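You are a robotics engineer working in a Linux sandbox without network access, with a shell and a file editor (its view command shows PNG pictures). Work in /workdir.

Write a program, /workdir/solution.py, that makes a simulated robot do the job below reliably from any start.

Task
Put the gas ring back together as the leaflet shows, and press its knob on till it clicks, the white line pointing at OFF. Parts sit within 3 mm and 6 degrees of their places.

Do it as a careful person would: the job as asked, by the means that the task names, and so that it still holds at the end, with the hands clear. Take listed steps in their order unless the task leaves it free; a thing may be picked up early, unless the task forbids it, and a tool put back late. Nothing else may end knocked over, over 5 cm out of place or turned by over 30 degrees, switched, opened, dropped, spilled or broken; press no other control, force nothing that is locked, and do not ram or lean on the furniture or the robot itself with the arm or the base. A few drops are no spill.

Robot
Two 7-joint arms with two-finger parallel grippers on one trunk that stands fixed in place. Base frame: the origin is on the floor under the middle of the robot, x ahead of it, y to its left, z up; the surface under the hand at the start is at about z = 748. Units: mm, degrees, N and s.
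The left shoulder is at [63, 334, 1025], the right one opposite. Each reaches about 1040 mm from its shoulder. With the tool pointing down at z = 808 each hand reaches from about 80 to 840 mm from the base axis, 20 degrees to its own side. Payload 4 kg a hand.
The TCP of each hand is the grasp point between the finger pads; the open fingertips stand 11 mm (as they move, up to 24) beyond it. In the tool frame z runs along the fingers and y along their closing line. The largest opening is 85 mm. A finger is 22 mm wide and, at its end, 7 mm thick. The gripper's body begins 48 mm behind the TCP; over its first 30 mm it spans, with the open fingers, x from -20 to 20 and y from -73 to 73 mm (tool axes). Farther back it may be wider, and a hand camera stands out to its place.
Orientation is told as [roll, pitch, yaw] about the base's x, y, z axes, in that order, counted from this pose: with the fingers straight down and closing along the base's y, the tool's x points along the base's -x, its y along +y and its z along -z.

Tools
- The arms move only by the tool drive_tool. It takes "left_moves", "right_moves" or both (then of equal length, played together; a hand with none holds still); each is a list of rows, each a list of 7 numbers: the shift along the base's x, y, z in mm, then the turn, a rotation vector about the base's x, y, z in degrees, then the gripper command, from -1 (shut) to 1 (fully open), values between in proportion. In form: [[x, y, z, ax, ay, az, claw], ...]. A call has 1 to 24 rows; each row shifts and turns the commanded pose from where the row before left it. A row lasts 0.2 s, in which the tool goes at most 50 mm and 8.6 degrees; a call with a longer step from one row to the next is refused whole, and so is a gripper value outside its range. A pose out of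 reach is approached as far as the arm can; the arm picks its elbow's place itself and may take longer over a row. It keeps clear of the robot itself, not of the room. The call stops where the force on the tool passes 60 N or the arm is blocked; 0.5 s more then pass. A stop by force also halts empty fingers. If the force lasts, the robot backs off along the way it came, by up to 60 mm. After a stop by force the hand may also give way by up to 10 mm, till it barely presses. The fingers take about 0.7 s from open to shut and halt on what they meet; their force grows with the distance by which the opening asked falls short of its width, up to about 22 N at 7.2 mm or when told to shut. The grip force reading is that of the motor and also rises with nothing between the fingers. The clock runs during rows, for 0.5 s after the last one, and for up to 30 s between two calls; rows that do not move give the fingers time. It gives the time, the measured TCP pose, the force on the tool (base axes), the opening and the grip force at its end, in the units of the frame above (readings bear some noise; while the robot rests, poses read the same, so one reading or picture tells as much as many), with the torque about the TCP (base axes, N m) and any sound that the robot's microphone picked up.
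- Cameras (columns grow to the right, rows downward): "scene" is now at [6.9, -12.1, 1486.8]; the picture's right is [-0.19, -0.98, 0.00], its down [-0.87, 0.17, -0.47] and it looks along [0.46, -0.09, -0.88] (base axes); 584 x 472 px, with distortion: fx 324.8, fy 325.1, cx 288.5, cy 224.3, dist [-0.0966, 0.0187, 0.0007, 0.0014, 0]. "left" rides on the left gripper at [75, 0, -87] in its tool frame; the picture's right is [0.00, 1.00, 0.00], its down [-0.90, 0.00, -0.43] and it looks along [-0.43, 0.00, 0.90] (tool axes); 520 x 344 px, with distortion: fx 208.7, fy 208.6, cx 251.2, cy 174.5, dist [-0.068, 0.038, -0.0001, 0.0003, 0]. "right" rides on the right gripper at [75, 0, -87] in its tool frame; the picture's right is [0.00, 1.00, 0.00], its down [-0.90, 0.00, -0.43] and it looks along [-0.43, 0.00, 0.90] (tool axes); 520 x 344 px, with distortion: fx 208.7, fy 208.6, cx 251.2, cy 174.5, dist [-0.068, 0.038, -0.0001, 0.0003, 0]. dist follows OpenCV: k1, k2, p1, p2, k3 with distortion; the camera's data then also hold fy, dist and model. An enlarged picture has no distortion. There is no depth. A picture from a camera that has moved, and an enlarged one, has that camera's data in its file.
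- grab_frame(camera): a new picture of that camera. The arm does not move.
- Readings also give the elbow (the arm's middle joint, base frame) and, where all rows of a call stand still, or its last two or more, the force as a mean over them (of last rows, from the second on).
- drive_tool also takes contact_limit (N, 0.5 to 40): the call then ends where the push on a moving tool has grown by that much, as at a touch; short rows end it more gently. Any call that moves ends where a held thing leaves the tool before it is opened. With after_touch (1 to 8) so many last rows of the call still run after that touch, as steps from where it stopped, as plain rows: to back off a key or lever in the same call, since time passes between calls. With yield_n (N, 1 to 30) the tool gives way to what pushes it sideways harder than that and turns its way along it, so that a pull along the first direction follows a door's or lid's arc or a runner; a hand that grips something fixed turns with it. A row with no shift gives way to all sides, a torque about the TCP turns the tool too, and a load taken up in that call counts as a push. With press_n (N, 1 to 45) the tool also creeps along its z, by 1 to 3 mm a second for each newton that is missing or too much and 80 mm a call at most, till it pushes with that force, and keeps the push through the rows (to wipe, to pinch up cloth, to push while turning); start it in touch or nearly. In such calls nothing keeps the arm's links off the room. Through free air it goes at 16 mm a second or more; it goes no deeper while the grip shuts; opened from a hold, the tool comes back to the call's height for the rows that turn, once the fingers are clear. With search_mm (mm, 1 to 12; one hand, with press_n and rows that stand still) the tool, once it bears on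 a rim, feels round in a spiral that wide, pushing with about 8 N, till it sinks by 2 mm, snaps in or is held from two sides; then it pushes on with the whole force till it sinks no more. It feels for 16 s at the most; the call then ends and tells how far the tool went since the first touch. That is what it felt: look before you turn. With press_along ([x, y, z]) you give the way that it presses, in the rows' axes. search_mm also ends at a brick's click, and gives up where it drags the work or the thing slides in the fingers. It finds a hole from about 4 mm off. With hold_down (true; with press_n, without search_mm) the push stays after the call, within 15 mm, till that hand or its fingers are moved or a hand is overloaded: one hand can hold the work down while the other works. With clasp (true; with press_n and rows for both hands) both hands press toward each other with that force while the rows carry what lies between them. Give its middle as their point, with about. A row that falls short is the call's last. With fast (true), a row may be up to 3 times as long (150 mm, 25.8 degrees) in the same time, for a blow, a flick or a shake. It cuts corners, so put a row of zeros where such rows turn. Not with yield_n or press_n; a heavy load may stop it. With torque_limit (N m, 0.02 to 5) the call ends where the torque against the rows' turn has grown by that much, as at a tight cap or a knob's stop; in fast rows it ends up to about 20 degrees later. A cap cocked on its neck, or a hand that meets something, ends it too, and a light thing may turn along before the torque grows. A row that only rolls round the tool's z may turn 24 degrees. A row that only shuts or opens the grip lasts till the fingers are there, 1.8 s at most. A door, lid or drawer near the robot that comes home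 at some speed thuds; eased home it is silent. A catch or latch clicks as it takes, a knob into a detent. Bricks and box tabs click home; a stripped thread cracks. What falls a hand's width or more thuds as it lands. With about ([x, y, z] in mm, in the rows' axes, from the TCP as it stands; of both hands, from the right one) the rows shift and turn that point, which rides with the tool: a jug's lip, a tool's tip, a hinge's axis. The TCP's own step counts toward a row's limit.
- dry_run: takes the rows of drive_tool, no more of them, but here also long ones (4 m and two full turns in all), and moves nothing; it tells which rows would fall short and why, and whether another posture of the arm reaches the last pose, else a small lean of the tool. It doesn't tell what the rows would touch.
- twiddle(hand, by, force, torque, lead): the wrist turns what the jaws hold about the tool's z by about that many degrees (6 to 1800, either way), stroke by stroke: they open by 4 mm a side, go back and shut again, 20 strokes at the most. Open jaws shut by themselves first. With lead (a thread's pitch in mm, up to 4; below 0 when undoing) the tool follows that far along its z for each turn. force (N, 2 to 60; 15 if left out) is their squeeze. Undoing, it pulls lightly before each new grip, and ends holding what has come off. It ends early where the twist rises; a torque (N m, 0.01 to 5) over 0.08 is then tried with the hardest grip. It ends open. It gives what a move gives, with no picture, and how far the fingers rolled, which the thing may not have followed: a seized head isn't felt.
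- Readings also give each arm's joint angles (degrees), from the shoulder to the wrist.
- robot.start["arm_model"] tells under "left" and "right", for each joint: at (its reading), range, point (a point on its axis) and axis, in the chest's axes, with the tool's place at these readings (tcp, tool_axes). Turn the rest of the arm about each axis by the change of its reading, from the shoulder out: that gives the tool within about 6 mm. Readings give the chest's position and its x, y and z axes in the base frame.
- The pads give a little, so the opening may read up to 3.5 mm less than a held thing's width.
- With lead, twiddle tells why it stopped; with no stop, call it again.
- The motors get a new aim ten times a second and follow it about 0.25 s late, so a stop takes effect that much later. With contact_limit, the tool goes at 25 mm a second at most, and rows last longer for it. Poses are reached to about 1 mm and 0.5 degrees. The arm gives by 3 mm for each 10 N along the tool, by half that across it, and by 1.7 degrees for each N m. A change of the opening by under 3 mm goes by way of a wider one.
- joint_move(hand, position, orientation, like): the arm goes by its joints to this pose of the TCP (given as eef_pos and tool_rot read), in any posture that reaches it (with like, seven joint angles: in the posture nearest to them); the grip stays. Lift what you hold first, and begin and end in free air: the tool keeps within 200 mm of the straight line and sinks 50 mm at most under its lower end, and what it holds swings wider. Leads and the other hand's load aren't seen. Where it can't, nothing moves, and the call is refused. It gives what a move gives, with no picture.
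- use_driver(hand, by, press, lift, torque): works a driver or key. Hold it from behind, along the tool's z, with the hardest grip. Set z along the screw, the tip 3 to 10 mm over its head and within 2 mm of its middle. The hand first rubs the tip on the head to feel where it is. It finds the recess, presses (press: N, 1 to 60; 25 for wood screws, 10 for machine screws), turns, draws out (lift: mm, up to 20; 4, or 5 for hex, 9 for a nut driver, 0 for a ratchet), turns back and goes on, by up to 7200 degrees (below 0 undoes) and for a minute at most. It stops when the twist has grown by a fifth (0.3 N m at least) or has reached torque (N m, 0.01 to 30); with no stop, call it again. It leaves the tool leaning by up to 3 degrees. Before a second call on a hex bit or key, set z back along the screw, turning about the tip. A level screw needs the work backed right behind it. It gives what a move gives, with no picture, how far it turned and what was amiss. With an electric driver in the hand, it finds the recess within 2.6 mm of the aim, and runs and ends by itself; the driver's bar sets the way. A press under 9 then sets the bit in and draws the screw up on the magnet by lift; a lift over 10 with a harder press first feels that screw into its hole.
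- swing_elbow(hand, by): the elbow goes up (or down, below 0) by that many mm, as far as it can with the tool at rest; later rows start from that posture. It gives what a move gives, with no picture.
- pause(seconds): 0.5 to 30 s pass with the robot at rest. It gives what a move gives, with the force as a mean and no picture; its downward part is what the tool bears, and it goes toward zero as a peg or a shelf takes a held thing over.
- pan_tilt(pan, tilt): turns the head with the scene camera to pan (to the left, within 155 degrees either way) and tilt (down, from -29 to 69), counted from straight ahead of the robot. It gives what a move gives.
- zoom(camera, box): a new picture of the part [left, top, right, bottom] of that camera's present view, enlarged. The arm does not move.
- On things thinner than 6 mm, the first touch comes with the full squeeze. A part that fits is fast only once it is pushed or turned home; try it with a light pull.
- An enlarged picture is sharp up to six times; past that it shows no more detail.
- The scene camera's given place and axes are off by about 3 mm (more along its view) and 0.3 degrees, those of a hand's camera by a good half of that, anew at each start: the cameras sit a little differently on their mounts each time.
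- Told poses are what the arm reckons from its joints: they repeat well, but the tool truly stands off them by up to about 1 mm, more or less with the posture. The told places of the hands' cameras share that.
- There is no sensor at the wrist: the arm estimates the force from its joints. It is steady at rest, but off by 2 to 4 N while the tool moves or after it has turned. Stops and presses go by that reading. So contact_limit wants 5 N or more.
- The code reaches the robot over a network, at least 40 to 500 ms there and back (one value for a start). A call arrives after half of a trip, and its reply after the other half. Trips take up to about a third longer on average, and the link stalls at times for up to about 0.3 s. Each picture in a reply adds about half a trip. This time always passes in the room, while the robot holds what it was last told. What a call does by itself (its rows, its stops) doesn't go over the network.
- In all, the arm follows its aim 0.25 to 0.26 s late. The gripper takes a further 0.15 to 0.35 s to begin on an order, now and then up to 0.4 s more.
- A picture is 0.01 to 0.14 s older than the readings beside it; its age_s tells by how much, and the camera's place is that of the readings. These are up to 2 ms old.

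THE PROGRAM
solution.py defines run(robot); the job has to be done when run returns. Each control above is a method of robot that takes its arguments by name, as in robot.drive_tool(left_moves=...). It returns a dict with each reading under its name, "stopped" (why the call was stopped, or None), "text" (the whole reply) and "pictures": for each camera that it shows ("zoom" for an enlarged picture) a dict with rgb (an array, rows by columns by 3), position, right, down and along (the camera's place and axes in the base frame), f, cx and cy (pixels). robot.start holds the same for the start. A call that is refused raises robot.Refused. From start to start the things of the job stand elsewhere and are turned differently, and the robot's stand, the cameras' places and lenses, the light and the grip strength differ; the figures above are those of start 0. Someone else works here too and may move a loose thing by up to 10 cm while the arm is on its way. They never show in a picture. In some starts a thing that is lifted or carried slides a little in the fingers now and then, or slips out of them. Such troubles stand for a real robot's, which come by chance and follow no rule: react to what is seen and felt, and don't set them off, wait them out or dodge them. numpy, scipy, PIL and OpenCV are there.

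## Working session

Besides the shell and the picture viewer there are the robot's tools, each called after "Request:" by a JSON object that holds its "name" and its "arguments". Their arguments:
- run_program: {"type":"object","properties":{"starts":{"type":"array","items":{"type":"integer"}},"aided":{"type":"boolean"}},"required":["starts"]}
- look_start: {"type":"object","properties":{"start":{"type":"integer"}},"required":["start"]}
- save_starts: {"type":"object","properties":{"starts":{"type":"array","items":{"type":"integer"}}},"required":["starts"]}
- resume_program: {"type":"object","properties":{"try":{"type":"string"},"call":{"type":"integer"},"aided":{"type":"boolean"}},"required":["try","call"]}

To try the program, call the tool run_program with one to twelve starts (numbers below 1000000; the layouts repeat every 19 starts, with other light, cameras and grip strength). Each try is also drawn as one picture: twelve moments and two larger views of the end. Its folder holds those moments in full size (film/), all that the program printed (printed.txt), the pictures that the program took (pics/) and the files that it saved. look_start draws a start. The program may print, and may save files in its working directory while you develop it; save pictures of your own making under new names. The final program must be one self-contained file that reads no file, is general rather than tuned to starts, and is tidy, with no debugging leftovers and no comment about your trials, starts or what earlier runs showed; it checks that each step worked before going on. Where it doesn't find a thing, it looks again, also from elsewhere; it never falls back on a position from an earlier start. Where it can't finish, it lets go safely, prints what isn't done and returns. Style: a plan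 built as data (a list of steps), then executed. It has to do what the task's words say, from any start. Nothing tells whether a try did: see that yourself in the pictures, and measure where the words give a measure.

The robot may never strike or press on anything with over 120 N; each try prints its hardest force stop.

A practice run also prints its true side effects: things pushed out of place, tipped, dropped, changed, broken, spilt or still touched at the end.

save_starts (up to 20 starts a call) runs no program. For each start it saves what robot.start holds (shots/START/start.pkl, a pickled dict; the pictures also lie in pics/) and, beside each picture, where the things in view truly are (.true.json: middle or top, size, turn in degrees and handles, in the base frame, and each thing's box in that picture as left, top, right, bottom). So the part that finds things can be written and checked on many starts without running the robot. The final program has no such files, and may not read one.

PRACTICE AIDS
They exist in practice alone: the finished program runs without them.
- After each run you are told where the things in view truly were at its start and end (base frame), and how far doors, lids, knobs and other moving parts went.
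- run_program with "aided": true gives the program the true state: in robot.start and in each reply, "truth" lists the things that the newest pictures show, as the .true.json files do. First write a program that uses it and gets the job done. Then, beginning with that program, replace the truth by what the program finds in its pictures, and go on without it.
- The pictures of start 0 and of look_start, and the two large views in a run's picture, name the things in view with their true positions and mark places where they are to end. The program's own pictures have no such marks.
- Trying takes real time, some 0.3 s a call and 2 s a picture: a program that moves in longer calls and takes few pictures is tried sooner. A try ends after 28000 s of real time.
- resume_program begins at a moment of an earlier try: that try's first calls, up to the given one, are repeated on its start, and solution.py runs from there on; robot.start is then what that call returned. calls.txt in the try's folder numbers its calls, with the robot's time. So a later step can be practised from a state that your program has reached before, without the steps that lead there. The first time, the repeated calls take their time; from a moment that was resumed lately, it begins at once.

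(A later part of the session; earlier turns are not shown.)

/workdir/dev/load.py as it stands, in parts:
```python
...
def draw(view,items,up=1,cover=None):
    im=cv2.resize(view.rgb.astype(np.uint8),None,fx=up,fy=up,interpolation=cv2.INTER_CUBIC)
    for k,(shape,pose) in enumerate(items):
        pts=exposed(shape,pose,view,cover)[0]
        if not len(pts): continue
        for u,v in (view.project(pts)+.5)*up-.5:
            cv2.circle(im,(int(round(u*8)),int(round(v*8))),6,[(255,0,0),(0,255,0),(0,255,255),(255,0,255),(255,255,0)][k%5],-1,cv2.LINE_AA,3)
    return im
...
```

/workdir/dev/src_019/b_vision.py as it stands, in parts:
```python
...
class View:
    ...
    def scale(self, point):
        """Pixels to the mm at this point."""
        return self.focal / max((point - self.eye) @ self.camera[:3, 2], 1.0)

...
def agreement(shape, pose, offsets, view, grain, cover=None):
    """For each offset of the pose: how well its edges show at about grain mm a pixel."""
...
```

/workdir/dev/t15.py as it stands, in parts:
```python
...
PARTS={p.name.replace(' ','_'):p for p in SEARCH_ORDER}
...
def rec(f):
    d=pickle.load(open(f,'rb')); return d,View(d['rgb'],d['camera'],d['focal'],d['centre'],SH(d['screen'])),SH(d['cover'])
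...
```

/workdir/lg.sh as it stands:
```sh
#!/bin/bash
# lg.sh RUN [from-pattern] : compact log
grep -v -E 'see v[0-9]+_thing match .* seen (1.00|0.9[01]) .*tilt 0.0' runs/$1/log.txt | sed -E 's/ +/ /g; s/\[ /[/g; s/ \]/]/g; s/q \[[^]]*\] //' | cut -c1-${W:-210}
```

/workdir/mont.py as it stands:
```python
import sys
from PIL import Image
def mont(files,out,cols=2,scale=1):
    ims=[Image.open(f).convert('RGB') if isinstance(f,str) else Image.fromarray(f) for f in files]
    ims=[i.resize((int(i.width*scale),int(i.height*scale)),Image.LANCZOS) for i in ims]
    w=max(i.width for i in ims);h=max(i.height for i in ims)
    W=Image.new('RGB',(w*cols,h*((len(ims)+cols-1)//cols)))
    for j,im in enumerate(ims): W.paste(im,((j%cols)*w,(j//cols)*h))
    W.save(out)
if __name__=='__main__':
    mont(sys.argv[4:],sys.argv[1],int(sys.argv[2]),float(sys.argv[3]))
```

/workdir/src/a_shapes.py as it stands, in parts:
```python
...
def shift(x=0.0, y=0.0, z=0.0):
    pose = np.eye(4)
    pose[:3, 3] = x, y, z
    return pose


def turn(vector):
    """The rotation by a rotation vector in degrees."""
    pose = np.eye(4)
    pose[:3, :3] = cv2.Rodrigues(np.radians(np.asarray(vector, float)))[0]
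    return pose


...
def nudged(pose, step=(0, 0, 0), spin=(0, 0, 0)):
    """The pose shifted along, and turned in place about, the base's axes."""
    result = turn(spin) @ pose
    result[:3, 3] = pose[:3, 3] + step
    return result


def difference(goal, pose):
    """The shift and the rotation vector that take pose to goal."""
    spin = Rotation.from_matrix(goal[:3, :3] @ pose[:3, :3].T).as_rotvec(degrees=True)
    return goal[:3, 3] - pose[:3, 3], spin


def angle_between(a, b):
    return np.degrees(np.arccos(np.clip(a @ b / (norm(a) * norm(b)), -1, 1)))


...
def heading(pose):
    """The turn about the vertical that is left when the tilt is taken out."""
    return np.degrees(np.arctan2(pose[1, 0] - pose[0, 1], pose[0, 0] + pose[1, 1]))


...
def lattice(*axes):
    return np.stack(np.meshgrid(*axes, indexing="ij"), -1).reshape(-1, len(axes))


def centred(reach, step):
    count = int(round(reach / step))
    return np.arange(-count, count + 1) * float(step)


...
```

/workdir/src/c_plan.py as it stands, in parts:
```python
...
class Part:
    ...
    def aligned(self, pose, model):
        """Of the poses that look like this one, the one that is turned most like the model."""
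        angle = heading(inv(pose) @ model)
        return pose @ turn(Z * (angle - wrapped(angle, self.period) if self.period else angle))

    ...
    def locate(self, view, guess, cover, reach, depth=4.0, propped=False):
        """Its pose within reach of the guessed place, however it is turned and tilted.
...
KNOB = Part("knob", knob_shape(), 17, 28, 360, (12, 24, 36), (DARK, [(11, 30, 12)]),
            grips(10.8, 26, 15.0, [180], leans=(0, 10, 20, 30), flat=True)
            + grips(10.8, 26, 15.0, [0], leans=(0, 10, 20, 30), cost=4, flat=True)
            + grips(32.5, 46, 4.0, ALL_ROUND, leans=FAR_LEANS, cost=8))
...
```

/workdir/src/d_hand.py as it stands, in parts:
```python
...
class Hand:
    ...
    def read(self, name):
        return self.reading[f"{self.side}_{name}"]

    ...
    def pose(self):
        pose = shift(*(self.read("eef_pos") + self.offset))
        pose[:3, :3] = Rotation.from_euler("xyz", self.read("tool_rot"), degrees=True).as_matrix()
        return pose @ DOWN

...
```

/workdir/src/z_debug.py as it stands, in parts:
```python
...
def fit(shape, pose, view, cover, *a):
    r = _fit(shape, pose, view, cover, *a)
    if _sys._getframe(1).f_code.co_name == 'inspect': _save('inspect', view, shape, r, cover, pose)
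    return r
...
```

```bash
cd /workdir && cat src/b_vision.py && cat src/z_debug.py && cat dev/show.py && cat dev/t15.py
```

```text
# --------------------------------------------------------------------------------- vision

class View:
    """A picture without distortion and the pose of the camera that took it."""

    def __init__(self, rgb, camera, focal, centre, screen=None):
        self.rgb = rgb.astype(np.float32)
        self.camera, self.eye = camera, camera[:3, 3]
        self.focal, self.centre = focal, np.asarray(centre, float)
        self.screen = screen or Shape()          # what the robot itself puts in the way
        self.size = np.array(rgb.shape[1::-1])
        self._cache = {}

    def project(self, points):
        local = (points - self.eye) @ self.camera[:3, :3]
        return local[..., :2] / np.maximum(local[..., 2:], 1.0) * self.focal + self.centre

    def shows(self, points, border=3):
        pixels = self.project(points)
        return ((pixels > border) & (pixels < self.size - 1 - border)).all(-1)

    def scale(self, point):
        """Pixels to the mm at this point."""
        return self.focal / max((point - self.eye) @ self.camera[:3, 2], 1.0)

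    def normals(self, points, tangents):
        along = self.project(points + 0.1 * tangents) - self.project(points)
        return along[:, ::-1] * (-1, 1) / (norm(along, axis=1, keepdims=True) + 1e-12)

    def reduced(self, factor):
        """This view made smaller by about that factor."""
        level = int(np.clip(round(2 * np.log2(factor)), 0, 8))
        if level and level not in self._cache:
            ratio = 2 ** (-level / 2)
            rgb = cv2.resize(self.rgb, None, fx=ratio, fy=ratio, interpolation=cv2.INTER_AREA)
            self._cache[level] = View(rgb, self.camera, self.focal * ratio,
                                      (self.centre + 0.5) * ratio - 0.5, self.screen)
        return self._cache[level] if level else self

    @property
    def gradients(self):
        """Per pixel: the colour gradient's products xx, xy and yy, and the brightness."""
        if "gradients" not in self._cache:
            smooth = cv2.GaussianBlur(self.rgb, (0, 0), 0.7)
            dx, dy = (cv2.Scharr(smooth, cv2.CV_32F, *order) / 32 for order in ((1, 0), (0, 1)))
            self._cache["gradients"] = np.dstack([(dx * dx).sum(2), (dx * dy).sum(2),
                                                  (dy * dy).sum(2), smooth.mean(2) + 25])
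        return self._cache["gradients"]

    @property
    def edge_maps(self):
        """For each of eight directions: how clearly an edge of that direction passes nearby."""
        if "edges" not in self._cache:
            xx, xy, yy, light = self.gradients.transpose(2, 0, 1)
            power = np.hypot(xx - yy, 2 * xy) / light ** 2
            angle = np.arctan2(2 * xy, xx - yy)
            strength = power / (power + 0.1 ** 2)
            maps = np.array([cv2.GaussianBlur(cv2.dilate(
                strength * np.maximum(np.cos(angle - k * np.pi / 4), 0), np.ones((2, 2))), (0, 0), 0.8)
                for k in range(8)])
            maps -= 0.7 * maps.mean(0)
            maps[:, [0, -1]] = maps[:, :, [0, -1]] = 0
            self._cache["edges"] = maps
        return self._cache["edges"]

    @property
    def colours(self):
        """Per pixel: the logarithms of the brightness and of red over blue."""
        if "colours" not in self._cache:
            rgb = cv2.GaussianBlur(self.rgb, (0, 0), 1.0) + 12
            self._cache["colours"] = np.log(np.dstack([rgb.mean(2), rgb[..., 0] / rgb[..., 2]]))
        return self._cache["colours"]

    def sample(self, image, points):
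        pixels = np.clip(np.rint(self.project(points)).astype(int), 0, self.size - 1)
        return image[pixels[..., 1], pixels[..., 0]]

    def nearest_edges(self, pixels, normals, blur):
        """The signed way from each pixel to the edges near it, and how sure that match is."""
        ways = centred(3 * blur + 1, 0.5)
        spots = (pixels[:, None] + ways[:, None] * normals[:, None]).astype(np.float32)
        xx, xy, yy, light = cv2.remap(self.gradients, spots, None, cv2.INTER_LINEAR).transpose(2, 0, 1)
        nx, ny = normals.T[..., None]
        across = np.maximum(nx * nx * xx + 2 * nx * ny * xy + ny * ny * yy, 0)
        power = np.maximum(across - 3 * (xx + yy - across), 0) / np.maximum(light, 1) ** 2
        across = np.sqrt(across)
        before, here, after = across[:, :-2], across[:, 1:-1], across[:, 2:]
        peak = (here > before) & (here >= after)
        ways = ways[1:-1] + 0.25 * peak * (before - after) / np.minimum(before - 2 * here + after, -1e-9)
        votes = peak * (power / (power + 0.06 ** 2))[:, 1:-1] * np.exp(-0.5 * (ways / blur) ** 2)
        return (votes * ways).sum(1) / (votes.sum(1) + 1e-9), votes.max(1)


@dataclass
class Sighting:
    pose: np.ndarray
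    match: float     # the share of the edges in plain view that the picture confirms
    seen: float      # the share of the edges that is in plain view
    extent: float    # how much edge that is


def exposed(shape, pose, view, cover, stride=1):
    """The outline that lies in the picture with nothing in front of it, and its share of all."""
    points, tangents, weights = shape.outline(pose, view.eye, stride)
    free = view.shows(points) & ~view.screen.hides(points, view.eye, 1.5)
    if cover is not None:
        free &= ~cover.hides(points, view.eye, 0.3)
    return points[free], tangents[free], weights[free], weights[free].sum() / weights.sum()


def fit(shape, pose, view, cover, reach, slack):
    """Pull the shape's edges onto those in the view, from up to about twice reach away.

    Slack says how far the pose may stray along and about the base's axes."""
    start, stiffness = pose, 1 / np.square(np.array(slack, float))
    for blur in [reach / 2 ** k for k in range(8) if reach / 2 ** k > 0.3] + [0.22]:
        points, tangents, weights, seen = exposed(shape, pose, view, cover)
        if len(points) < 10:
            return Sighting(start, 0.0, 0.0, 0.0)
        small = view.reduced(blur * view.scale(points.mean(0)) / 2.2)
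        width = max(blur * small.scale(points.mean(0)), 0.9)
        for _ in range(4):
            pixels, normals = small.project(points), small.normals(points, tangents)
            ways, sure = small.nearest_edges(pixels, normals, width)
            slant = -(normals * (pixels - small.centre)).sum(1) / small.focal
            depth = (points - view.eye) @ view.camera[:3, 2]
            rate = np.c_[normals, slant] @ view.camera[:3, :3].T * (small.focal / depth)[:, None]
            rate = np.c_[rate, np.radians(np.cross(points - pose[:3, 3], rate))]
            trust = weights * sure / (sure + 0.2) / (2 * width) ** 2
            pull = stiffness * np.concatenate(difference(start, pose)) + 1.25 * rate.T @ (trust * ways)
            step = np.linalg.solve(np.diag(stiffness) + rate.T @ (rate * trust[:, None]), pull)
            motion = nudged(pose, step[:3], step[3:]) @ inv(pose)
            pose, points, tangents = motion @ pose, apply(motion, points), tangents @ motion[:3, :3].T
            if abs(step).max() < 0.04 * blur:
                break
    confirmed, total = (np.linalg.det(normals.T * share @ normals) for share in (weights * sure, weights))
    match = np.sqrt(abs(confirmed) / (total + 1e-3))         # so both directions count alike
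    return Sighting(pose, match, seen, weights.sum())


def best_fit(shape, poses, view, cover, reach, slack, up=Z, bias=0.0015):
    """The fit that matches best, less the bias for each degree of tilt away from up."""
    return max((fit(shape, pose, view, cover, reach, slack) for pose in poses),
               key=lambda found: found.match - bias * angle_between(found.pose[:3, 2], up),
               default=Sighting(np.eye(4), 0.0, 0.0, 0.0))


def agreement(shape, pose, offsets, view, grain, cover=None):
    """For each offset of the pose: how well its edges show at about grain mm a pixel."""
    view = view.reduced(grain * view.scale(pose[:3, 3]))
    stride = 1 + len(shape.edges) // 250
    points, tangents, weights, seen = exposed(shape, pose, view, cover, stride)
    if seen < 0.1:
        return np.zeros(len(offsets))
    normals = view.normals(points, tangents)
    bins = np.rint(np.arctan2(normals[:, 1], normals[:, 0]) * 8 / np.pi).astype(int) % 8
    steps = (offsets @ view.camera[:3, :3]).astype(np.float32)
    local = ((points - view.eye) @ view.camera[:3, :3]).astype(np.float32)
    zoom = view.focal / (local[:, 2] + steps[:, 2:])
    columns, rows = (np.clip((local[:, k] + steps[:, k:k + 1]) * zoom + float(view.centre[k] + 0.5),
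                             0, int(view.size[k]) - 1).astype(np.int32) for k in (0, 1))
    full = shape.edges[::stride, 10].sum()
    return view.edge_maps[bins, rows, columns] @ weights / np.sqrt(weights.sum() * full)


def scan(shape, poses, offsets, view, grain, cover=None, keep=3):
    """Try each pose at each offset and return the best."""
    scores = [agreement(shape, pose, offsets, view, grain, cover) for pose in poses]
    order = sorted(range(len(poses)), key=lambda k: -scores[k].max())[:keep]
    return [nudged(poses[k], offsets[scores[k].argmax()]) for k in order if scores[k].any()]


def contrast(view, places, probe):
    """How well a round patch at each place stands out in colour from what lies all round it."""
    tint, rings = probe
    image = view.colours @ np.array(tint, np.float32)
    steps = np.array([[view.sample(image, places + on * way + height * Z)
                       - view.sample(image, places + off * way + height * Z)
                       for way in compass(12)] for on, off, height in rings])
    return np.sort(np.tanh(steps / 0.45).mean(0), axis=0)[1:9].mean(0)


def peaks(places, scores, count):
    """The places with the highest scores, well apart from each other."""
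    found, scores = [], scores.copy()
    while len(found) < count and scores.max() > 0.3:
        best = scores.argmax()
        distance = norm(places - places[best], axis=1)
        found.append(places[(scores > scores[best] - 0.05) & (distance < 15)].mean(0))
        scores[distance < 26] = 0
    return np.reshape(found, (-1, 3))


def camera_pose(picture):
    pose = shift(*picture["position"])
    left, _, right = np.linalg.svd(np.array([picture[k] for k in ("right", "down", "along")]).T)
    pose[:3, :3] = left @ right
    return pose


def enlarge(robot, name, lens, camera, points):
    """An enlarged picture of these points from the camera with this lens and pose."""
    height, width = lens["rgb"].shape[:2]
    local = apply(inv(camera), points)
    flat = np.clip(local[:, :2] / np.maximum(local[:, 2:], 1.0), -1.3, 1.3)
    square = (flat ** 2).sum(1, keepdims=True)
    k1, k2 = lens["dist"][:2]
    pixels = flat * (1 + k1 * square + k2 * square ** 2) * lens["f"] + (lens["cx"], lens["cy"])
    size = np.array([width, height])
    low, high = np.clip(pixels.min(0), 0, size - 1), np.clip(pixels.max(0), 0, size - 1)
    half = np.maximum((high - low) / 2, size / 13)
    middle = np.clip((low + high) / 2, half, size - 1 - half)
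    box = [int(v) for v in np.rint([*(middle - half), *(middle + half)])]
    return robot.zoom(camera=name, box=box)["pictures"]["zoom"]




# ---- development only
import time as _time, pickle as _pickle, sys as _sys, os as _os
np.set_printoptions(precision=2, suppress=True, linewidth=200)
_LOG = open('log.txt', 'w'); _N = [0]; _REC = []; _T = [0.0]
def _log(*a):
    print(f'[{_T[0]:6.1f}]', *a, file=_LOG); _LOG.flush()
def _draw(view, items, cover=None):
    im = cv2.resize(view.rgb.astype(np.uint8), None, fx=1.5, fy=1.5, interpolation=cv2.INTER_CUBIC)
    for shape, pose in items:
        pts = exposed(shape, pose, view, cover)[0]
        for u, v in (view.project(pts) + .5) * 1.5 - .5:
            cv2.circle(im, (int(round(u * 8)), int(round(v * 8))), 6, (255, 0, 0), -1, cv2.LINE_AA, 3)
    return im
def _att(t): return round(attitude(t)[0]), np.rint(attitude(t)[1][:2])
def _ps(p): return f'{p[:3,3]} yaw {heading(p):.1f} tilt {angle_between(p[:3,2],Z):.1f}'
def _save(tag, view, shape, found, cover, guess=None):
    _N[0] += 1; name = f'v{_N[0]:03d}_{tag}'.replace(' ', '_')
    _os.makedirs('dbg', exist_ok=True)
    cv2.imwrite(f'dbg/{name}.jpg', _draw(view, [(shape, found.pose)], cover)[..., ::-1])
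    _pickle.dump(dict(rgb=view.rgb.astype(np.uint8), camera=view.camera, focal=view.focal, centre=view.centre, screen=view.screen.__dict__,
                      cover=cover and cover.__dict__, shape=shape.__dict__, pose=found.pose, guess=guess, match=found.match, seen=found.seen), open(f'dbg/{name}.pkl', 'wb'))
    _log('  see', name, f'match {found.match:.2f} seen {found.seen:.2f}', _ps(found.pose), *(() if guess is None else ('d', *difference(found.pose, guess))))
def _wrap(cls, name):
    def deco(f):
        orig = getattr(cls, name)
        setattr(cls, name, lambda *a, **k: f(orig, *a, **k))
    return deco
_IN = [0]
@_wrap(Part, 'locate')
def _(o, self, view, guess, cover, *a, **k):
    _IN[0] += 1; r = o(self, view, guess, cover, *a, **k); _IN[0] -= 1; _save('locate ' + self.name, view, self.shape, r, cover, guess); return r
@_wrap(Part, 'follow')
def _(o, self, view, guess, cover, *a, **k):
    _IN[0] += 1; r = o(self, view, guess, cover, *a, **k); _IN[0] -= 1; _save('follow ' + self.name, view, self.shape, r, cover, guess); return r
_best_fit = best_fit
def best_fit(shape, poses, view, cover, *a, **k):
    r = _best_fit(shape, poses, view, cover, *a, **k)
    if not _IN[0]: _save('thing', view, shape, r, cover, poses[0] if len(poses) else None)
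    return r
_fit = fit
def fit(shape, pose, view, cover, *a):
    r = _fit(shape, pose, view, cover, *a)
    if _sys._getframe(1).f_code.co_name == 'inspect': _save('inspect', view, shape, r, cover, pose)
    return r
@_wrap(Hand, 'drive')
def _(o, self, poses, **k):
    r = o(self, poses, **k); _T[0] = self.reading['t']
    extra = {a: b for a, b in self.reading.items() if not a.startswith(('left', 'right', 'chest', 'head ', 'stopped')) and a not in ('t', 'text', 'pictures', 'stopped', 'truth')}
    _log(self.side[0], len(poses) - 1, k or '', 'at', self.pose[:3, 3], 'err', *difference(self.pose, poses[-1]), 'F', self.read('wrist_force'), 'w', self.read('grip_width'),
         'q', np.rint(self.read('joint angles')).astype(int).tolist(), f'tw {self.twist(self.pose):.0f}', f"elb {self.read('elbow')[2]:.0f}", extra or '', (r or '')[:70])
    return r
@_wrap(Hand, 'reaches')
def _(o, self, goals):
    r = o(self, goals)
    if not r: _log('  dry run', self.side, goals[-4:][0][:3, 3], _att(goals[-4:][0]), self.robot.dry_run(**{f"{self.side}_moves": self.rows(self.path(goals, 1000, 70))})['text'][:400])
    return r
@_wrap(Hand, 'calibrate')
def _(o, self):
    r = o(self); _log('calibrate', self.side, r, *difference(self.mount, MOUNT)); return r
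@_wrap(Job, 'choose')
def _(o, self, step, *a):
    t = _time.process_time(); m = o(self, step, *a); tool = self.loose[step.part] @ m.grip.tool; end = self.seat(step, m.turn) @ m.grip.tool
    _log('MOVE', step.part.name, m.hand.side, f'gripcost {m.grip.cost:.1f} w {m.grip.width}', 'pick', tool[:3, 3], *_att(tool), f'strain {m.hand.strain(tool):.1f} crowd {crowding(self.obstacles(step.part), tool, m.grip):.1f}',
         'place', *_att(end), f'strain {m.hand.strain(end):.1f} crowd {crowding(self.obstacles(step.part), end, m.grip):.1f} cpu {_time.process_time() - t:.1f}')
    return m
@_wrap(Job, 'misfit')
def _(o, self, step, pose, *a):
    r = o(self, step, pose, *a); _log('  misfit', _sys._getframe(2).f_code.co_name, _sys._getframe(3).f_code.co_name, step.part.name, np.array(r)); return r
_si = Setback.__init__
def _init(self, *a): _log('SETBACK', *a); _si(self, *a)
Setback.__init__ = _init
@_wrap(Hand, 'rest')
def _(o, self):
    was = self.resting; o(self)
    if not was: _log('rested', self.side, np.rint(self.read('joint angles')).astype(int).tolist())
exec(open('/workdir/dev/t15.py').read().split("if __name__")[0])
ims=[]
for a in sys.argv[2:]:
    run,n=a.split(':'); over=n.endswith('+'); n=int(n.rstrip('+'))
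    f=glob.glob(f'/workdir/runs/{run}/dbg/v{n:03d}_*.pkl')[0]
    d,v,c=rec(f); im=draw(v,[(SH(d['shape']),d['pose'])],1,c) if over else v.rgb.astype(np.uint8)
    k=min(460/im.shape[1],372/im.shape[0]); im=cv2.resize(im,(int(k*im.shape[1]),int(k*im.shape[0]))); im=np.pad(im,((0,372-im.shape[0]),(0,460-im.shape[1]),(0,0))); cv2.putText(im,a,(5,15),0,.5,(255,255,0),1); ims.append(im)
mont(ims,'/tmp/m.png',int(sys.argv[1]),1)
exec(open('/workdir/dev/load.py').read())
exec(open('/workdir/src/c_plan.py').read())
PARTS={p.name.replace(' ','_'):p for p in SEARCH_ORDER}
def SH(d):
    if d is None: return None
    s=Shape(); s.__dict__.update(d); return s
def rec(f):
    d=pickle.load(open(f,'rb')); return d,View(d['rgb'],d['camera'],d['focal'],d['centre'],SH(d['screen'])),SH(d['cover'])
if __name__=='__main__':
  for f in sorted(glob.glob(f'/workdir/runs/{sys.argv[1]}/dbg/v*_{sys.argv[2]}*.pkl')):
    kind,name=os.path.basename(f)[5:-4].split('_',1); part=PARTS[name]; d,v,cover=rec(f)
    if kind=='locate' and d['match']<0.3: continue
    scene=v.eye[2]>1300
    r=part.follow(v,d['guess'],cover,v.camera@inv(MOUNT)) if kind=='follow' else part.locate(v,d['guess'],cover,14,4 if scene else 8)
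    st,sp=difference(part.aligned(r.pose,d['pose']),d['pose'])
    if norm(st)>(4 if scene else 1) or norm(sp)>2.5 or r.match<d['match']-.04:
        print(f[14:-4],'S' if scene else 'H',f"old {d['match']:.2f} new {r.match:.2f} tilt {angle_between(d['pose'][:3,2],Z):.1f}->{angle_between(r.pose[:3,2],Z):.1f}",st,sp,'dguess',difference(part.aligned(r.pose,d['guess']),d['guess'])[1],flush=True)
```

```bash
cd /workdir && W=170 ./lg.sh 026_start61 | tail -90; python dev/show.py 3 026_start61:11 026_start61:11+ 026_start61:111+ 026_start61:126+ 026_start61:120+ 026_start61:12+
```

```text
[707.5] l 26 at [540.51 -86.06 959.66] err [-1.25 -0.52 2.16] [0.19 0.28 0.07] F [-2.6, 2.8, -0.1] w 45.6 tw -97 elb 1230 
[707.5] see v211_locate_knob match 0.24 seen 0.92 [524.58 -91.98 861.98] yaw 129.5 tilt 5.6 d [14.68 15.64 -11.35] [-61.43 -57.22 -156.34]
[707.5] SETBACK it is not where it was
[716.6] l 25 at [378.29 580.57 1051.27] err [-1.71 0.57 1.27] [-0.08 -0.06 -0.] F [0.2, -0.5, -1.3] w 45.6 tw -0 elb 1431 
[716.6] rested left [-13, 14, 34, 91, -8, 77, 9]
[716.6] see v215_locate_knob match 0.16 seen 0.75 [519.41 -95.74 865.81] yaw -47.5 tilt 4.1 d [9.51 11.88 -7.52] [36.99 -31.29 3.27]
[716.6] see v216_locate_knob match 0.32 seen 1.00 [420.53 310.5 758.65] yaw 17.9 tilt 7.6 d [-3.73 -4.33 1.65] [-3.71 6.7 17.92]
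[716.6] see v217_locate_knob match 0.24 seen 1.00 [303.73 300.97 760.59] yaw 41.2 tilt 16.9 d [-0.53 -1.85 3.59] [-10.52 -13.73 40.85]
[716.6] see v218_locate_knob match 0.20 seen 1.00 [313.79 149.15 762.04] yaw 93.9 tilt 24.6 d [-2.48 2.32 5.04] [-7.46 -26.53 92.31]
[716.6] see v219_locate_knob match 0.23 seen 1.00 [304.42 245.46 759.21] yaw -4.1 tilt 15.7 d [4.16 -1.37 2.21] [-1.45 -15.65 -4.03]
[716.6] see v220_locate_knob match 0.22 seen 1.00 [308.61 -314.95 751.81] yaw -172.0 tilt 20.6 d [8.35 14.23 -5.19] [29.78 -8.14 -169.31]
[716.6] see v221_locate_knob match 0.29 seen 1.00 [520.17 -108.87 857.09] yaw 113.5 tilt 20.8 d [-0.17 0.19 6.07] [-7.99 23.26 112.11]
[716.6] see v222_locate_knob match 0.21 seen 1.00 [401.43 -80.04 874.67] yaw -129.3 tilt 8.9 d [20.64 16.99 -4.29] [-1.96 10.99 -128.98]
[716.6] see v223_locate_knob match 0.28 seen 0.97 [405.65 -98.29 850.37] yaw -21.9 tilt 38.9 d [12.87 -0.57 -0.59] [25.72 -29.5 -21.09]
[716.6] see v224_locate_knob match 0.61 seen 0.89 [453.48 -53.11 881.27] yaw 137.0 tilt 51.6 d [-9.94 0.59 2.29] [62.04 20.01 125.56]
[716.6] see v225_locate_knob match 0.31 seen 0.92 [414.96 21.04 853.1] yaw -143.2 tilt 34.3 d [12.83 -8.92 2.14] [12.48 43.07 -137.79]
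[716.6] see v226_locate_knob match 0.19 seen 0.94 [506.81 -94.36 887.07] yaw 106.1 tilt 2.6 d [-3.1 13.26 13.74] [56.28 36.46 145.81]
[716.6] see v227_locate_knob match 0.44 seen 1.00 [413.25 305.28 796.89] yaw 14.4 tilt 31.4 d [-11.01 -9.55 39.89] [15.99 -27.09 14.01]
[716.6] see v228_locate_knob match 0.24 seen 1.00 [308.75 309.74 749.3] yaw 45.6 tilt 19.3 d [4.49 6.92 -7.7] [-1.13 -19.83 45.15]
[716.6] see v229_locate_knob match 0.25 seen 1.00 [305.71 148.29 757.65] yaw -73.6 tilt 36.2 d [-10.56 1.46 0.65] [-13.15 36.48 -70.96]
[716.6] see v230_locate_knob match 0.26 seen 1.00 [288.33 257.51 801.02] yaw 106.4 tilt 38.0 d [-11.93 10.69 44.02] [43.87 1.01 101.97]
[716.6] see v231_locate_knob match 0.27 seen 1.00 [306.02 -305.12 754.96] yaw 13.8 tilt 21.3 d [5.76 24.06 -2.04] [12.84 -17.09 13.6]
[716.6] see v232_locate_knob match 0.40 seen 1.00 [511.76 -107.93 871.43] yaw -54.3 tilt 50.2 d [-8.58 1.13 20.41] [-49.55 15.92 -50.71]
[716.6] see v233_locate_knob match 0.36 seen 1.00 [378.54 -77.96 910.55] yaw -35.3 tilt 34.5 d [-2.25 19.07 31.6] [-34.82 -4.13 -34.18]
[716.6] see v234_locate_knob match 0.25 seen 0.69 [424.34 -97.17 847.47] yaw -171.6 tilt 38.0 d [31.55 0.55 -3.49] [18.67 -52.91 -162.69]
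[716.6] see v235_locate_knob match 0.38 seen 0.97 [457.27 -55.39 895.39] yaw -9.2 tilt 40.2 d [-6.15 -1.69 16.4] [-22.44 -33.4 -8.85]
[716.6] see v236_locate_knob match 0.28 seen 1.00 [422.67 3.3 851.88] yaw -49.9 tilt 22.2 d [20.54 -26.66 0.92] [-22.81 -2.05 -49.3]
[716.6] MOVE knob left gripcost 14.2 w 10.8 pick [481.18 -46.75 915.49] 146 [-17. 28.] strain 1.1 crowd inf place 177 [-2. -30.] strain 0.9 crowd 0.3 cpu 1.1
[809.3] l 19 at [507.79 -29.23 966.17] err [-0.83 0.19 0.21] [0.12 -0.27 0.08] F [-1.3, 0.6, -0.4] w 25.5 tw -9 elb 1277 
[809.3] see v237_locate_knob match 0.41 seen 0.94 [488.83 -41.57 884.38] yaw -176.7 tilt 41.4 d [35.35 11.53 3.11] [2.07 -88.99 49.85]
[816.8] l 18 at [379.33 580.92 1051.46] err [-0.67 0.92 1.46] [0. 0. -0.1] F [0.1, 0.8, -0.9] w 25.5 tw -0 elb 1431 
[816.8] rested left [-13, 15, 33, 90, -8, 77, 9]
[816.8] MOVE knob right gripcost 0.0 w 10.8 pick [462.06 -42.01 914.8] 3 [1. -41.] strain 1.8 crowd 1.5 place -3 [-0. -0.] strain 4.1 crowd 1.4 cpu 0.5
[825.4] r 34 at [423.11 -42.02 959.63] err [0.69 0.64 -0.21] [0.11 0.02 0.26] F [-6.1, -0.6, -4.1] w 25.8 tw 122 elb 1413 
[825.4] see v238_locate_knob match 0.39 seen 0.92 [464.69 -51.6 882.6] yaw -15.3 tilt 26.3 d [-24.14 -10.02 -1.78] [-21.28 11.53 162.01]
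[825.4] MOVE knob right gripcost 0.0 w 10.8 pick [482.58 -52.83 918.94] 165 [2. 26.] strain 1.1 crowd 1.2 place -3 [-0. -0.] strain 4.1 crowd 1.4 cpu 0.4
[836.2] r 31 at [509.92 -53.68 973.23] err [0.86 0.98 0.48] [-0.14 0.03 0.03] F [-0.1, -1.8, -1.4] w 25.8 tw -40 elb 1278 
[836.2] see v239_locate_knob match 0.45 seen 0.83 [476.98 -49.69 875.19] yaw 119.2 tilt 35.6 d [12.29 1.9 -7.41] [-11.96 -32.34 137.65]
[846.0] r 16 at [380.54 -578.88 1049.42] err [0.54 1.12 -0.58] [-0.08 0.06 -0.1] F [-0.2, 0.1, -1.4] w 25.8 tw -1 elb 1433 
[846.0] rested right [-40, 14, -3, 90, 1, 76, -1]
[846.0] MOVE knob left gripcost 18.7 w 32.5 pick [472.02 -46.09 908.19] -169 [-9. 4.] strain 1.0 crowd inf place -108 [-38. 13.] strain 1.3 crowd 0.1 cpu 3.1
[851.5] l 19 at [475.13 -37.18 967.76] err [-0.54 -0.16 0.38] [0.07 -0.03 -0.09] F [-0.5, 0.3, -1.3] w 46.7 tw 48 elb 1370 
[851.5] see v240_locate_knob match 0.32 seen 0.65 [459.98 -52.83 869.94] yaw 112.6 tilt 11.9 d [-17. -3.13 -5.24] [-0.27 47.32 -6.99]
[851.5] SETBACK it is not where it was
[858.4] l 18 at [379.91 581.44 1050.8] err [-0.09 1.44 0.8] [-0.11 0.3 -0.2] F [0.1, -0.6, -1.3] w 46.7 tw -0 elb 1430 
[858.4] rested left [-13, 15, 33, 90, -8, 78, 9]
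[858.4] see v244_locate_knob match 0.38 seen 0.74 [463.42 -50.98 870.14] yaw 83.4 tilt 34.3 d [-13.56 -1.28 -5.05] [3.28 68.55 -36.9]
[858.4] see v245_locate_knob match 0.32 seen 1.00 [421.29 313.53 758.56] yaw 19.5 tilt 4.9 d [-3.27 -1.27 1.56] [3.12 3.82 19.46]
[858.4] see v246_locate_knob match 0.22 seen 1.00 [303.02 300.52 761.89] yaw -135.1 tilt 16.5 d [-1.54 -2.28 4.89] [18.28 -10.48 -133.97]
[858.4] see v247_locate_knob match 0.22 seen 1.00 [309.95 146.01 756.12] yaw -83.3 tilt 22.5 d [-6.61 -0.79 -0.88] [-15.02 19.49 -82.18]
[858.4] see v248_locate_knob match 0.25 seen 1.00 [306.72 247.71 753.8] yaw 176.5 tilt 18.1 d [6.16 0.91 -3.2] [-27.71 2.88 174.37]
[858.4] see v249_locate_knob match 0.22 seen 1.00 [306.89 -316.14 755.54] yaw -173.0 tilt 21.8 d [6.33 13.06 -1.46] [28.49 -16.37 -169.98]
[858.4] see v250_locate_knob match 0.19 seen 1.00 [398. -80.58 875.06] yaw 33.3 tilt 13.1 d [17.03 16.16 -3.9] [11.53 6.51 33.15]
[858.4] see v251_locate_knob match 0.45 seen 1.00 [515. -114.53 857.35] yaw 123.8 tilt 61.0 d [-5.49 -5.45 6.34] [25.26 68.89 109.89]
[858.4] see v252_locate_knob match 0.28 seen 1.00 [407.81 26.74 857.36] yaw 3.3 tilt 19.6 d [7.22 -3.58 6.4] [-17.7 -8.35 3.28]
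[858.4] see v253_locate_knob match 0.21 seen 0.91 [510.55 -99.89 875.05] yaw 112.6 tilt 17.3 d [10.03 8. -3.96] [10.18 17.63 111.63]
[858.4] see v254_locate_knob match 0.29 seen 0.98 [405.48 -97.98 850.36] yaw -20.2 tilt 39.6 d [9.71 2.64 -0.61] [26.64 -29.57 -19.38]
[858.4] see v255_locate_knob match 0.49 seen 0.70 [461.97 -25.12 874.02] yaw 87.1 tilt 3.8 d [-15.01 24.57 -1.17] [11.56 38.02 -30.5]
[858.4] see v256_locate_knob match 0.43 seen 1.00 [414.14 305.9 795.45] yaw 14.3 tilt 31.3 d [-10.42 -8.9 38.45] [15.89 -27.09 13.93]
[858.4] see v257_locate_knob match 0.27 seen 1.00 [299.47 297.15 778.29] yaw 45.1 tilt 24.5 d [-5.09 -5.65 21.29] [-3.09 -24.99 44.37]
[858.4] see v258_locate_knob match 0.25 seen 1.00 [308.23 147.85 752.64] yaw 93.0 tilt 33.5 d [-8.33 1.05 -4.36] [30.78 21.27 90.07]
[858.4] see v259_locate_knob match 0.25 seen 1.00 [293.67 262.62 787.22] yaw 111.8 tilt 42.2 d [-6.9 15.82 30.22] [49.36 0.26 106.03]
[858.4] see v260_locate_knob match 0.30 seen 1.00 [293.21 -283.05 806.49] yaw -167.0 tilt 29.8 d [-7.35 46.15 49.49] [38.29 20.09 -161.71]
[858.4] see v261_locate_knob match 0.22 seen 1.00 [394.13 -78.34 886.87] yaw -131.7 tilt 7.9 d [13.16 18.39 7.91] [-4.13 9.03 -131.4]
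[858.4] see v262_locate_knob match 0.43 seen 1.00 [511.53 -107.94 871.66] yaw -53.4 tilt 50.5 d [-8.97 1.14 20.65] [-49.51 16.77 -49.81]
[858.4] see v263_locate_knob match 0.30 seen 0.89 [416.85 20.85 850.02] yaw -119.6 tilt 32.7 d [16.25 -9.47 -0.95] [17.3 35.34 -115.78]
[858.4] see v264_locate_knob match 0.31 seen 1.00 [489.4 -90.12 903.33] yaw -129.6 tilt 24.3 d [-11.12 17.76 24.32] [24.84 17.35 -127.28]
[858.4] see v265_locate_knob match 0.26 seen 1.00 [407.52 -76.43 872.24] yaw -162.3 tilt 15.2 d [11.74 24.2 21.27] [21.62 -1.33 -160.96]
[858.4] MOVE knob right gripcost 1.3 w 10.8 pick [464.08 -22.79 916.18] -93 [-7. 3.] strain 1.0 crowd 2.4 place -3 [-1. -10.] strain 3.7 crowd 0.7 cpu 0.5
[951.0] r 20 at [467.34 -14.28 974.02] err [0.1 1.05 -1.61] [-0.02 0.18 -0.15] F [-0.7, -0.4, -1.7] w 25.8 tw 47 elb 1342 
[951.0] see v266_locate_knob match 0.45 seen 0.88 [473.96 -12.45 885.22] yaw -0.1 tilt 5.2 d [11.98 12.67 11.21] [1.36 -1.13 -87.25]
[951.0] MOVE knob right gripcost 0.0 w 10.8 pick [470.91 -14.49 925.59] 180 [3. -4.] strain 0.9 crowd 0.0 place -3 [-0. -0.] strain 4.1 crowd 1.4 cpu 0.4
[957.8] r 15 at [466.19 -16.73 984.94] err [-0.21 0.77 -0.4] [-0.19 0.01 -0.01] F [0.6, 0.4, -1.2] w 25.8 tw -39 elb 1396 
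[957.8] see v267_locate_knob match 0.28 seen 0.87 [476.65 -13.66 879.73] yaw -7.6 tilt 44.2 d [2.69 -1.2 -5.5] [41.21 -1.19 -5.63]
[957.8] SETBACK it is not where it was
[964.6] r 17 at [380.21 -579.33 1048.93] err [0.21 0.67 -1.07] [0.31 -0.25 -0.1] F [1.2, 0.8, -1.8] w 25.8 tw -0 elb 1433 
[964.6] rested right [-31, 14, 9, 90, -3, 76, 3]
[964.6] see v268_inspect match 0.64 seen 1.00 [485.17 -40.13 825.67] yaw 176.6 tilt 0.1 d [-4.45 -1.02 4.67] [0.04 -0.12 0.07]
[964.6] see v269_inspect match 0.61 seen 0.65 [485.25 -40.87 825.65] yaw 41.4 tilt 0.5 d [-0.68 0.09 -0.03] [0.18 0.55 0.03]
[964.6] misfit inspect finish drip dish [0.74 -0.02 0.58 0.]
[964.6] see v270_inspect match 0.71 seen 0.07 [485.12 -40.39 833.87] yaw 87.1 tilt 0.0 d [-0.53 -0.55 0.] [-0.01 0.11 0.7]
[964.6] misfit inspect finish burner head [0.26 0. 0.12 0.48]
[964.6] see v271_inspect match 0.72 seen 0.03 [486.93 -40.31 849.37] yaw 101.6 tilt 0.1 d [1.19 -0.55 0.] [-0.01 0.02 -0.]
[964.6] misfit inspect finish flame crown [1.61 -0. 0.02 0.]
[964.6] see v272_inspect match 0.74 seen 0.38 [485.94 -40.19 861.37] yaw -18.4 tilt 0.2 d [0.27 -0.14 0.] [-0.08 -0.07 -0.01]
[964.6] misfit inspect finish burner cap [0.58 0. 0.11 0.]
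[964.6] see v273_inspect match 0.61 seen 0.87 [485.7 -40.36 825.73] yaw 41.7 tilt 0.3 d [-0.01 -0.1 0.06] [0.14 -0.03 -0.09]
[964.6] misfit inspect finish pan support [0.57 0.06 0.14 0.09]
[964.6] see v274_inspect match 0.76 seen 0.91 [484.78 -40.11 879.97] yaw -3.3 tilt 0.2 d [-0.33 0.12 -0.01] [0.18 0.07 -0.05]
[964.6] misfit inspect finish trivet [0.54 -0. 0.2 0.08]
```

View /tmp/m.png

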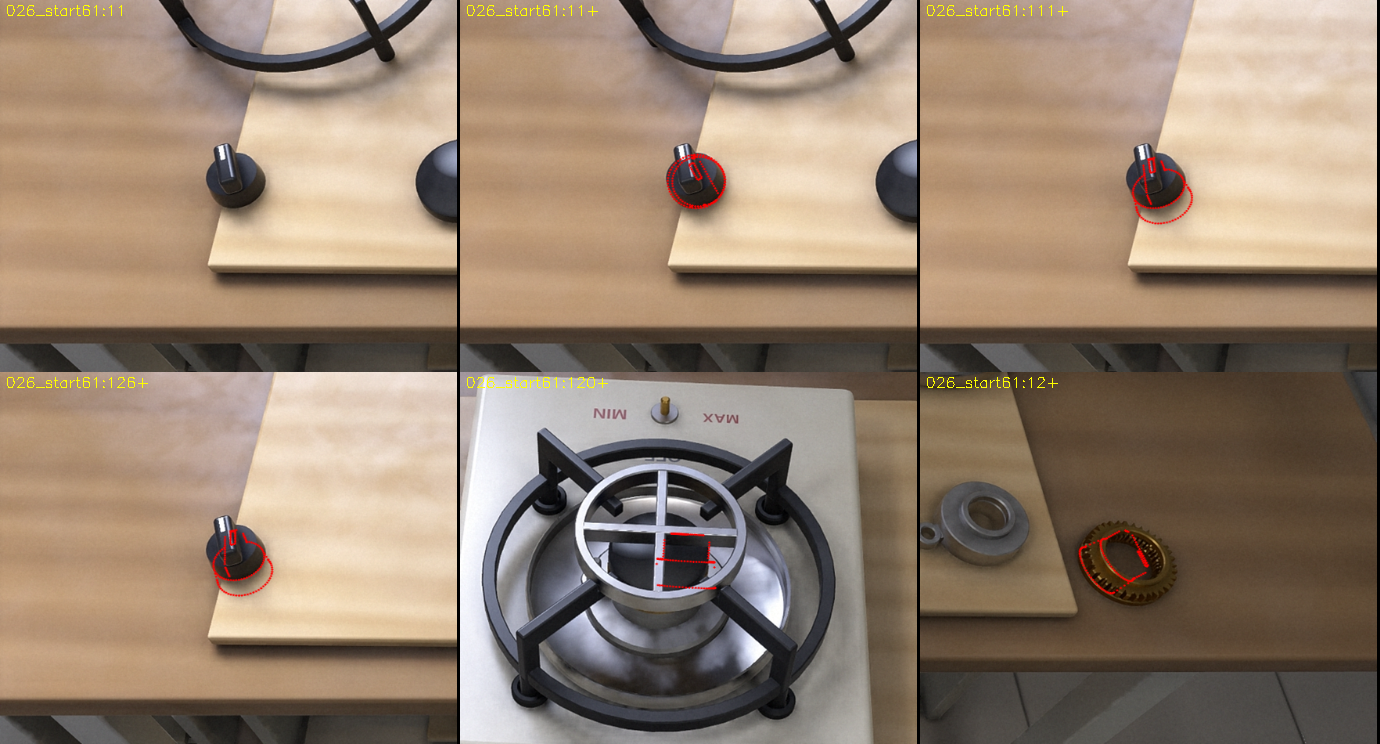

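```bash
cd /workdir && sed -n '/def knob_shape/,/^def /p' src/a_shapes.py; cat > dev/t30.py <<'E'
exec(open('/workdir/dev/t15.py').read().split("if __name__")[0])
ims=[]
for n in (11,111,126,216):
    f=glob.glob(f'/workdir/runs/026_start61/dbg/v{n:03d}_*.pkl')[0]
    d,v,c=rec(f)
    g=d['guess']; print(n,'guess',g[:3,3], 'scale', v.scale(g[:3,3]))
    offs=lattice(centred(25,1.4),centred(25,1.4),[0])
    for yaw in (20,):
        p=shift(434,317,760)@turn(Z*yaw)
        sc=agreement(KNOB.shape,p,offs,v,1.2,c); print(' agree true',sc.max(),offs[sc.argmax()])
        r=fit(KNOB.shape,nudged(p,offs[sc.argmax()]),v,c,1.3,(10,10,4,10,10,10)); print(' fit',r.match,r.pose[:3,3],heading(r.pose),angle_between(r.pose[:3,2],Z))
        ims.append(draw(v,[(KNOB.shape,r.pose)],1,c))
    p=d['pose']; sc=agreement(KNOB.shape,p,offs,v,1.2,c); print(' agree found',sc.max(),offs[sc.argmax()])
mont([im[100:330,150:400] for im in ims],'/tmp/m.png',4,1.4)
E
python dev/t30.py
```

```text
def knob_shape(foot=17.0, neck=15.5, shoulder=14.0, length=14.9, half=5.4, height=28.2,
               rounding=3.0, mark_from=1.9, mark_to=12.6, mark_half=1.4):
    """x runs along the white line, toward the end that it points at."""
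    shape = Shape()
    shape.circles([(foot, 0.1), (neck, shoulder)], count=60)
    for share in (0.2, 0.4, 0.6, 0.8):
        shape.line((0, 0, share * shoulder - 1), (0, 0, share * shoulder + 1), 1,
                   foot + share * (neck - foot))
    shape.tube(0, neck, 0, shoulder, bevel=0.2)
    shape.tube(0, (foot + neck) / 2, 0, shoulder / 2, bevel=0.1)
    shape.rounded_block((-length, -half, shoulder - 2), (length, half, height), rounding, (14, 4, 7))
    for y in (-mark_half, mark_half):
        shape.line((mark_from, y, height), (mark_to, y, height), 8, weight=2.0)
    for x in (mark_from, mark_to):
        shape.line((x, -mark_half, height), (x, mark_half, height), 3, weight=2.0)
    return shape


def board_shape():
11 guess [432.39 322.97 757.  ] scale 1.9906398418679945
 agree true 0.38319828739207423 [4.2 9.8 0. ]
 fit 0.7803423311798663 [436.56 325.9  763.64] 21.569115130547956 0.527191467658441
 agree found 0.4126337779948599 [-1.4  0.   0. ]
111 guess [424.46 314.87 757.  ] scale 1.9915727952917464
 agree true 0.3791900438378327 [-2.8  1.4  0. ]
 fit 0.775946714233886 [429.46 317.8  763.45] 21.7219714086192 0.6394028108430554
 agree found 0.38167409959926113 [9.8 5.6 0. ]
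126 guess [424.29 314.83 757.  ] scale 1.9917882693528843
 agree true 0.37925927677435967 [-2.8  1.4  0. ]
 fit 0.7820071183021282 [429.37 317.71 763.66] 21.653086797409372 0.5492843010173066
 agree found 0.3700213733414592 [9.8 5.6 0. ]
216 guess [424.26 314.83 757.  ] scale 1.9918240671303917
 agree true 0.37847287324321727 [-2.8  1.4  0. ]
 fit 0.7807642579914085 [429.41 317.75 763.6 ] 21.701981405075376 0.5432896973579151
 agree found 0.37214131938749945 [9.8 7.  0. ]
```

```bash
cd /workdir && ls runs | tr '\n' ' ' | fold -w 200; echo; cat dev/load.py; cat > dev/t31.py <<'E'
# locate() with jittered guesses on recorded scene views with a good match
exec(open('/workdir/dev/t15.py').read().split("if __name__")[0])
import time
rng=np.random.default_rng(0); name=sys.argv[2]; part=PARTS[name]; N=int(sys.argv[3]); bad=tot=0; t0=time.time()
for f in sorted(glob.glob(f'/workdir/runs/{sys.argv[1]}/dbg/v*_locate_{name}.pkl')):
    d,v,cover=rec(f)
    scene=v.eye[2]>1300
    if d['match']<0.55 or (not scene and len(sys.argv)<5) or (scene and len(sys.argv)>4) or (d['pose'][2,3]>800 and name=='knob'): continue
    for k in range(N):
        g=shift(*(d['pose'][:3,3]+rng.uniform(-1,1,3)*(9,9,5)))
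        r=part.locate(v,g,cover,15,4 if scene else 8); tot+=1
        st,sp=difference(part.aligned(r.pose,d['pose']),d['pose'])
        if r.match<d['match']-.1 and (norm(st[:2])>5 or norm(sp)>10):
            bad+=1; print(f[14:-4],f"old {d['match']:.2f} new {r.match:.2f} tilt {angle_between(d['pose'][:3,2],Z):.1f}->{angle_between(r.pose[:3,2],Z):.1f}",st,sp,flush=True)
print(name,'bad',bad,'of',tot,f'{(time.time()-t0)/tot:.2f}s')
E
python dev/t31.py '02[16]_*' knob 4 & python dev/t31.py '02[16]_*' burner_head 4; wait
```

```text
002_start2 003_start2 004_start1 005_start1 006_start1 007_start0 007_start12 007_start13 007_start14 007_start15 007_start17 007_start2 007_start4 007_start6 007_start7 007_start8 007_start9 008_star
t1 009_start1 009_start2 009_start3 010_start0 010_start10 010_start11 010_start12 010_start13 010_start3 010_start4 010_start5 010_start6 010_start7 010_start8 010_start9 011_start14 011_start9 012_s
tart1 012_start12 012_start15 012_start16 012_start17 012_start18 012_start2 012_start3 012_start4 012_start5 012_start6 012_start8 013_start17 013_start18 013_start19 013_start20 013_start21 013_star
t22 013_start25 013_start26 013_start29 013_start30 013_start31 013_start32 014_start17 015_start17 016_start17 017_start17 017_start23 017_start24 017_start27 017_start28 017_start30 017_start33 017_
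start34 018_start0 018_start1 018_start2 018_start3 018_start4 018_start5 018_start7 018_start8 019_start35 019_start36 019_start37 019_start38 019_start39 019_start40 019_start41 019_start42 019_star
t43 019_start44 019_start45 019_start46 020_start35 020_start36 021_start30 021_start35 021_start36 021_start47 021_start48 021_start49 021_start50 021_start51 021_start52 021_start53 021_start54 021_
start55 022_start55 023_start55 024_start55 025_start50 026_start50 026_start56 026_start57 026_start58 026_start59 026_start60 026_start61 026_start62 026_start63 026_start64 026_start65 026_start66 
import sys,pickle,glob,time,json
sys.path.insert(0,'/workdir')
from mont import mont
import os
for f in sorted(glob.glob('/workdir/src/[ab]_*.py')): exec(compile(open(f).read(),f,'exec'))
np.set_printoptions(precision=2,suppress=True,linewidth=160)
def V(p,screen=None): return View(p['rgb'],camera_pose(p),p['f'],(p['cx'],p['cy']),screen)
def draw(view,items,up=1,cover=None):
    im=cv2.resize(view.rgb.astype(np.uint8),None,fx=up,fy=up,interpolation=cv2.INTER_CUBIC)
    for k,(shape,pose) in enumerate(items):
        pts=exposed(shape,pose,view,cover)[0]
        if not len(pts): continue
        for u,v in (view.project(pts)+.5)*up-.5:
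            cv2.circle(im,(int(round(u*8)),int(round(v*8))),6,[(255,0,0),(0,255,0),(0,255,255),(255,0,255),(255,255,0)][k%5],-1,cv2.LINE_AA,3)
    return im
STARTS=[0,2,4,6,7,8,9,12,13,14,15,17]
def D(s): return pickle.load(open(f'/workdir/runs/007_start{s}/out.pkl','rb'))
import inspect
NAMES={'body':'gas ring body','dish':'drip dish','head':'burner head','crown':'flame crown','cap':'burner cap','support':'pan support','trivet':'coffee pot trivet','knob':'gas knob'}
HEIGHT=dict(dish=13.5,head=22,crown=17,cap=11,support=62,trivet=12,knob=28)
def true_pose(name,truth):
    t=[t for t in truth if t['name']==NAMES[name]][0]; c=np.array(t['centre'],float)
    if name=='body': return shift(c[0],c[1],820)@turn(Z*(t['yaw']+90))@shift(27)
    T=shift(*c)@turn(Z*(t['yaw']+{'support':45,'knob':90}.get(name,0)))@shift(-8.5 if name=='head' else 0,0,-HEIGHT[name]/2)
    return T
def LOG(r): return pickle.load(open(f'/workdir/runs/{r}_start1/log.pkl','rb'))
def allpts(shape,pose,eye):
    eye=apply(inv(pose),eye); e=shape.edges; rods=e[e[:,9]>0]; t,r=rods[:,3:6],rods[:,9:10]
    s=eye-rods[:,:3]; s-=t*(s*t).sum(1,keepdims=True); d=np.maximum(norm(s,axis=1,keepdims=True),r+1e-6)
    rows=[e[e[:,9]==0]]; ok=[np.ones(len(rows[0]),bool)]
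    for side in(-1,1):
        n=(s*r+side*np.cross(t,s)*np.sqrt(d**2-r**2))/d**2; g=rods.copy(); g[:,:3]+=r*n; rows.append(g); ok.append((n*rods[:,6:9]).sum(1)>=.7*norm(rods[:,6:9],axis=1))
    rows=np.vstack(rows); ok=np.concatenate(ok)&~shape.hides(rows[:,:3],eye)
    return apply(pose,rows[:,:3]),rows[:,3:6]@pose[:3,:3].T,rows[:,10],ok
def tune(build,free,views,poses,blurs=(2.5,1.5,1.2,1,1,1),sd=(.7,.3),dims=None):
    """each view has its own pose, tied to the given one by sd"""
    fn=getattr(build,'__wrapped__',build)
    dims={**{k:p.default for k,p in inspect.signature(fn).parameters.items()},**(dims or {})}; d0=dict(dims); poses=list(poses); p0=list(poses); k=len(free); n=len(views)
    for b in blurs:
      for it in range(3):
        sh=fn(**dims); alts=[fn(**{**dims,f:dims[f]+.01}) for f in free]
        A=np.zeros((k+6*n,)*2); g=np.zeros(k+6*n)
        for j,f in enumerate(free): A[j,j]=1/2**2; g[j]=(d0[f]-dims[f])/2**2
        for i,(v,T) in enumerate(zip(views,poses)):
            P,t,w,ok=allpts(sh,T,v.eye); ok&=v.shows(P)&~v.screen.hides(P,v.eye,1.5)
            px=v.project(P[ok]); N=v.normals(P[ok],t[ok]); ways,sure=v.nearest_edges(px,N,b)
            J=np.zeros((ok.sum(),k+6*n))
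            for j,a in enumerate(alts): J[:,j]=((v.project(allpts(a,T,v.eye)[0][ok])-px)*N).sum(1)/.01
            for j in range(6):
                e=np.zeros(6);e[j]=.01; J[:,k+6*i+j]=((v.project(apply(nudged(T,e[:3],e[3:])@inv(T),P[ok]))-px)*N).sum(1)/.01
            W=w[ok]*sure/(sure+.2)/(2*b)**2; A+=J.T@(J*W[:,None]); g+=J.T@(W*ways)
            s=1/np.repeat(sd,3)**2; ix=k+6*i+np.arange(6); A[ix,ix]+=s; g[ix]+=s*np.concatenate(difference(p0[i],T))
        x=np.linalg.solve(A,g)
        for j,f in enumerate(free): dims[f]+=x[j]
        poses=[nudged(T,x[k+6*i:k+6*i+3],x[k+6*i+3:k+6*i+6]) for i,T in enumerate(poses)]
    C=np.sqrt(np.diag(inv(A)))
    print({f:(round(d0[f],2),round(float(dims[f]),2),round(float(C[j]),2)) for j,f in enumerate(free)})
    return fn(**dims),poses
MOUNT=shift(75,0,-87)@turn(Y*-25.5)@turn(Z*90)
burner_head bad 0 of 136 1.66s
026_start65/dbg/v010_locate_knob old 0.75 new 0.37 tilt 33.6->28.5 [-7.2  -7.12  9.22] [-57.31  26.8   78.62]
knob bad 1 of 228 2.05s
```

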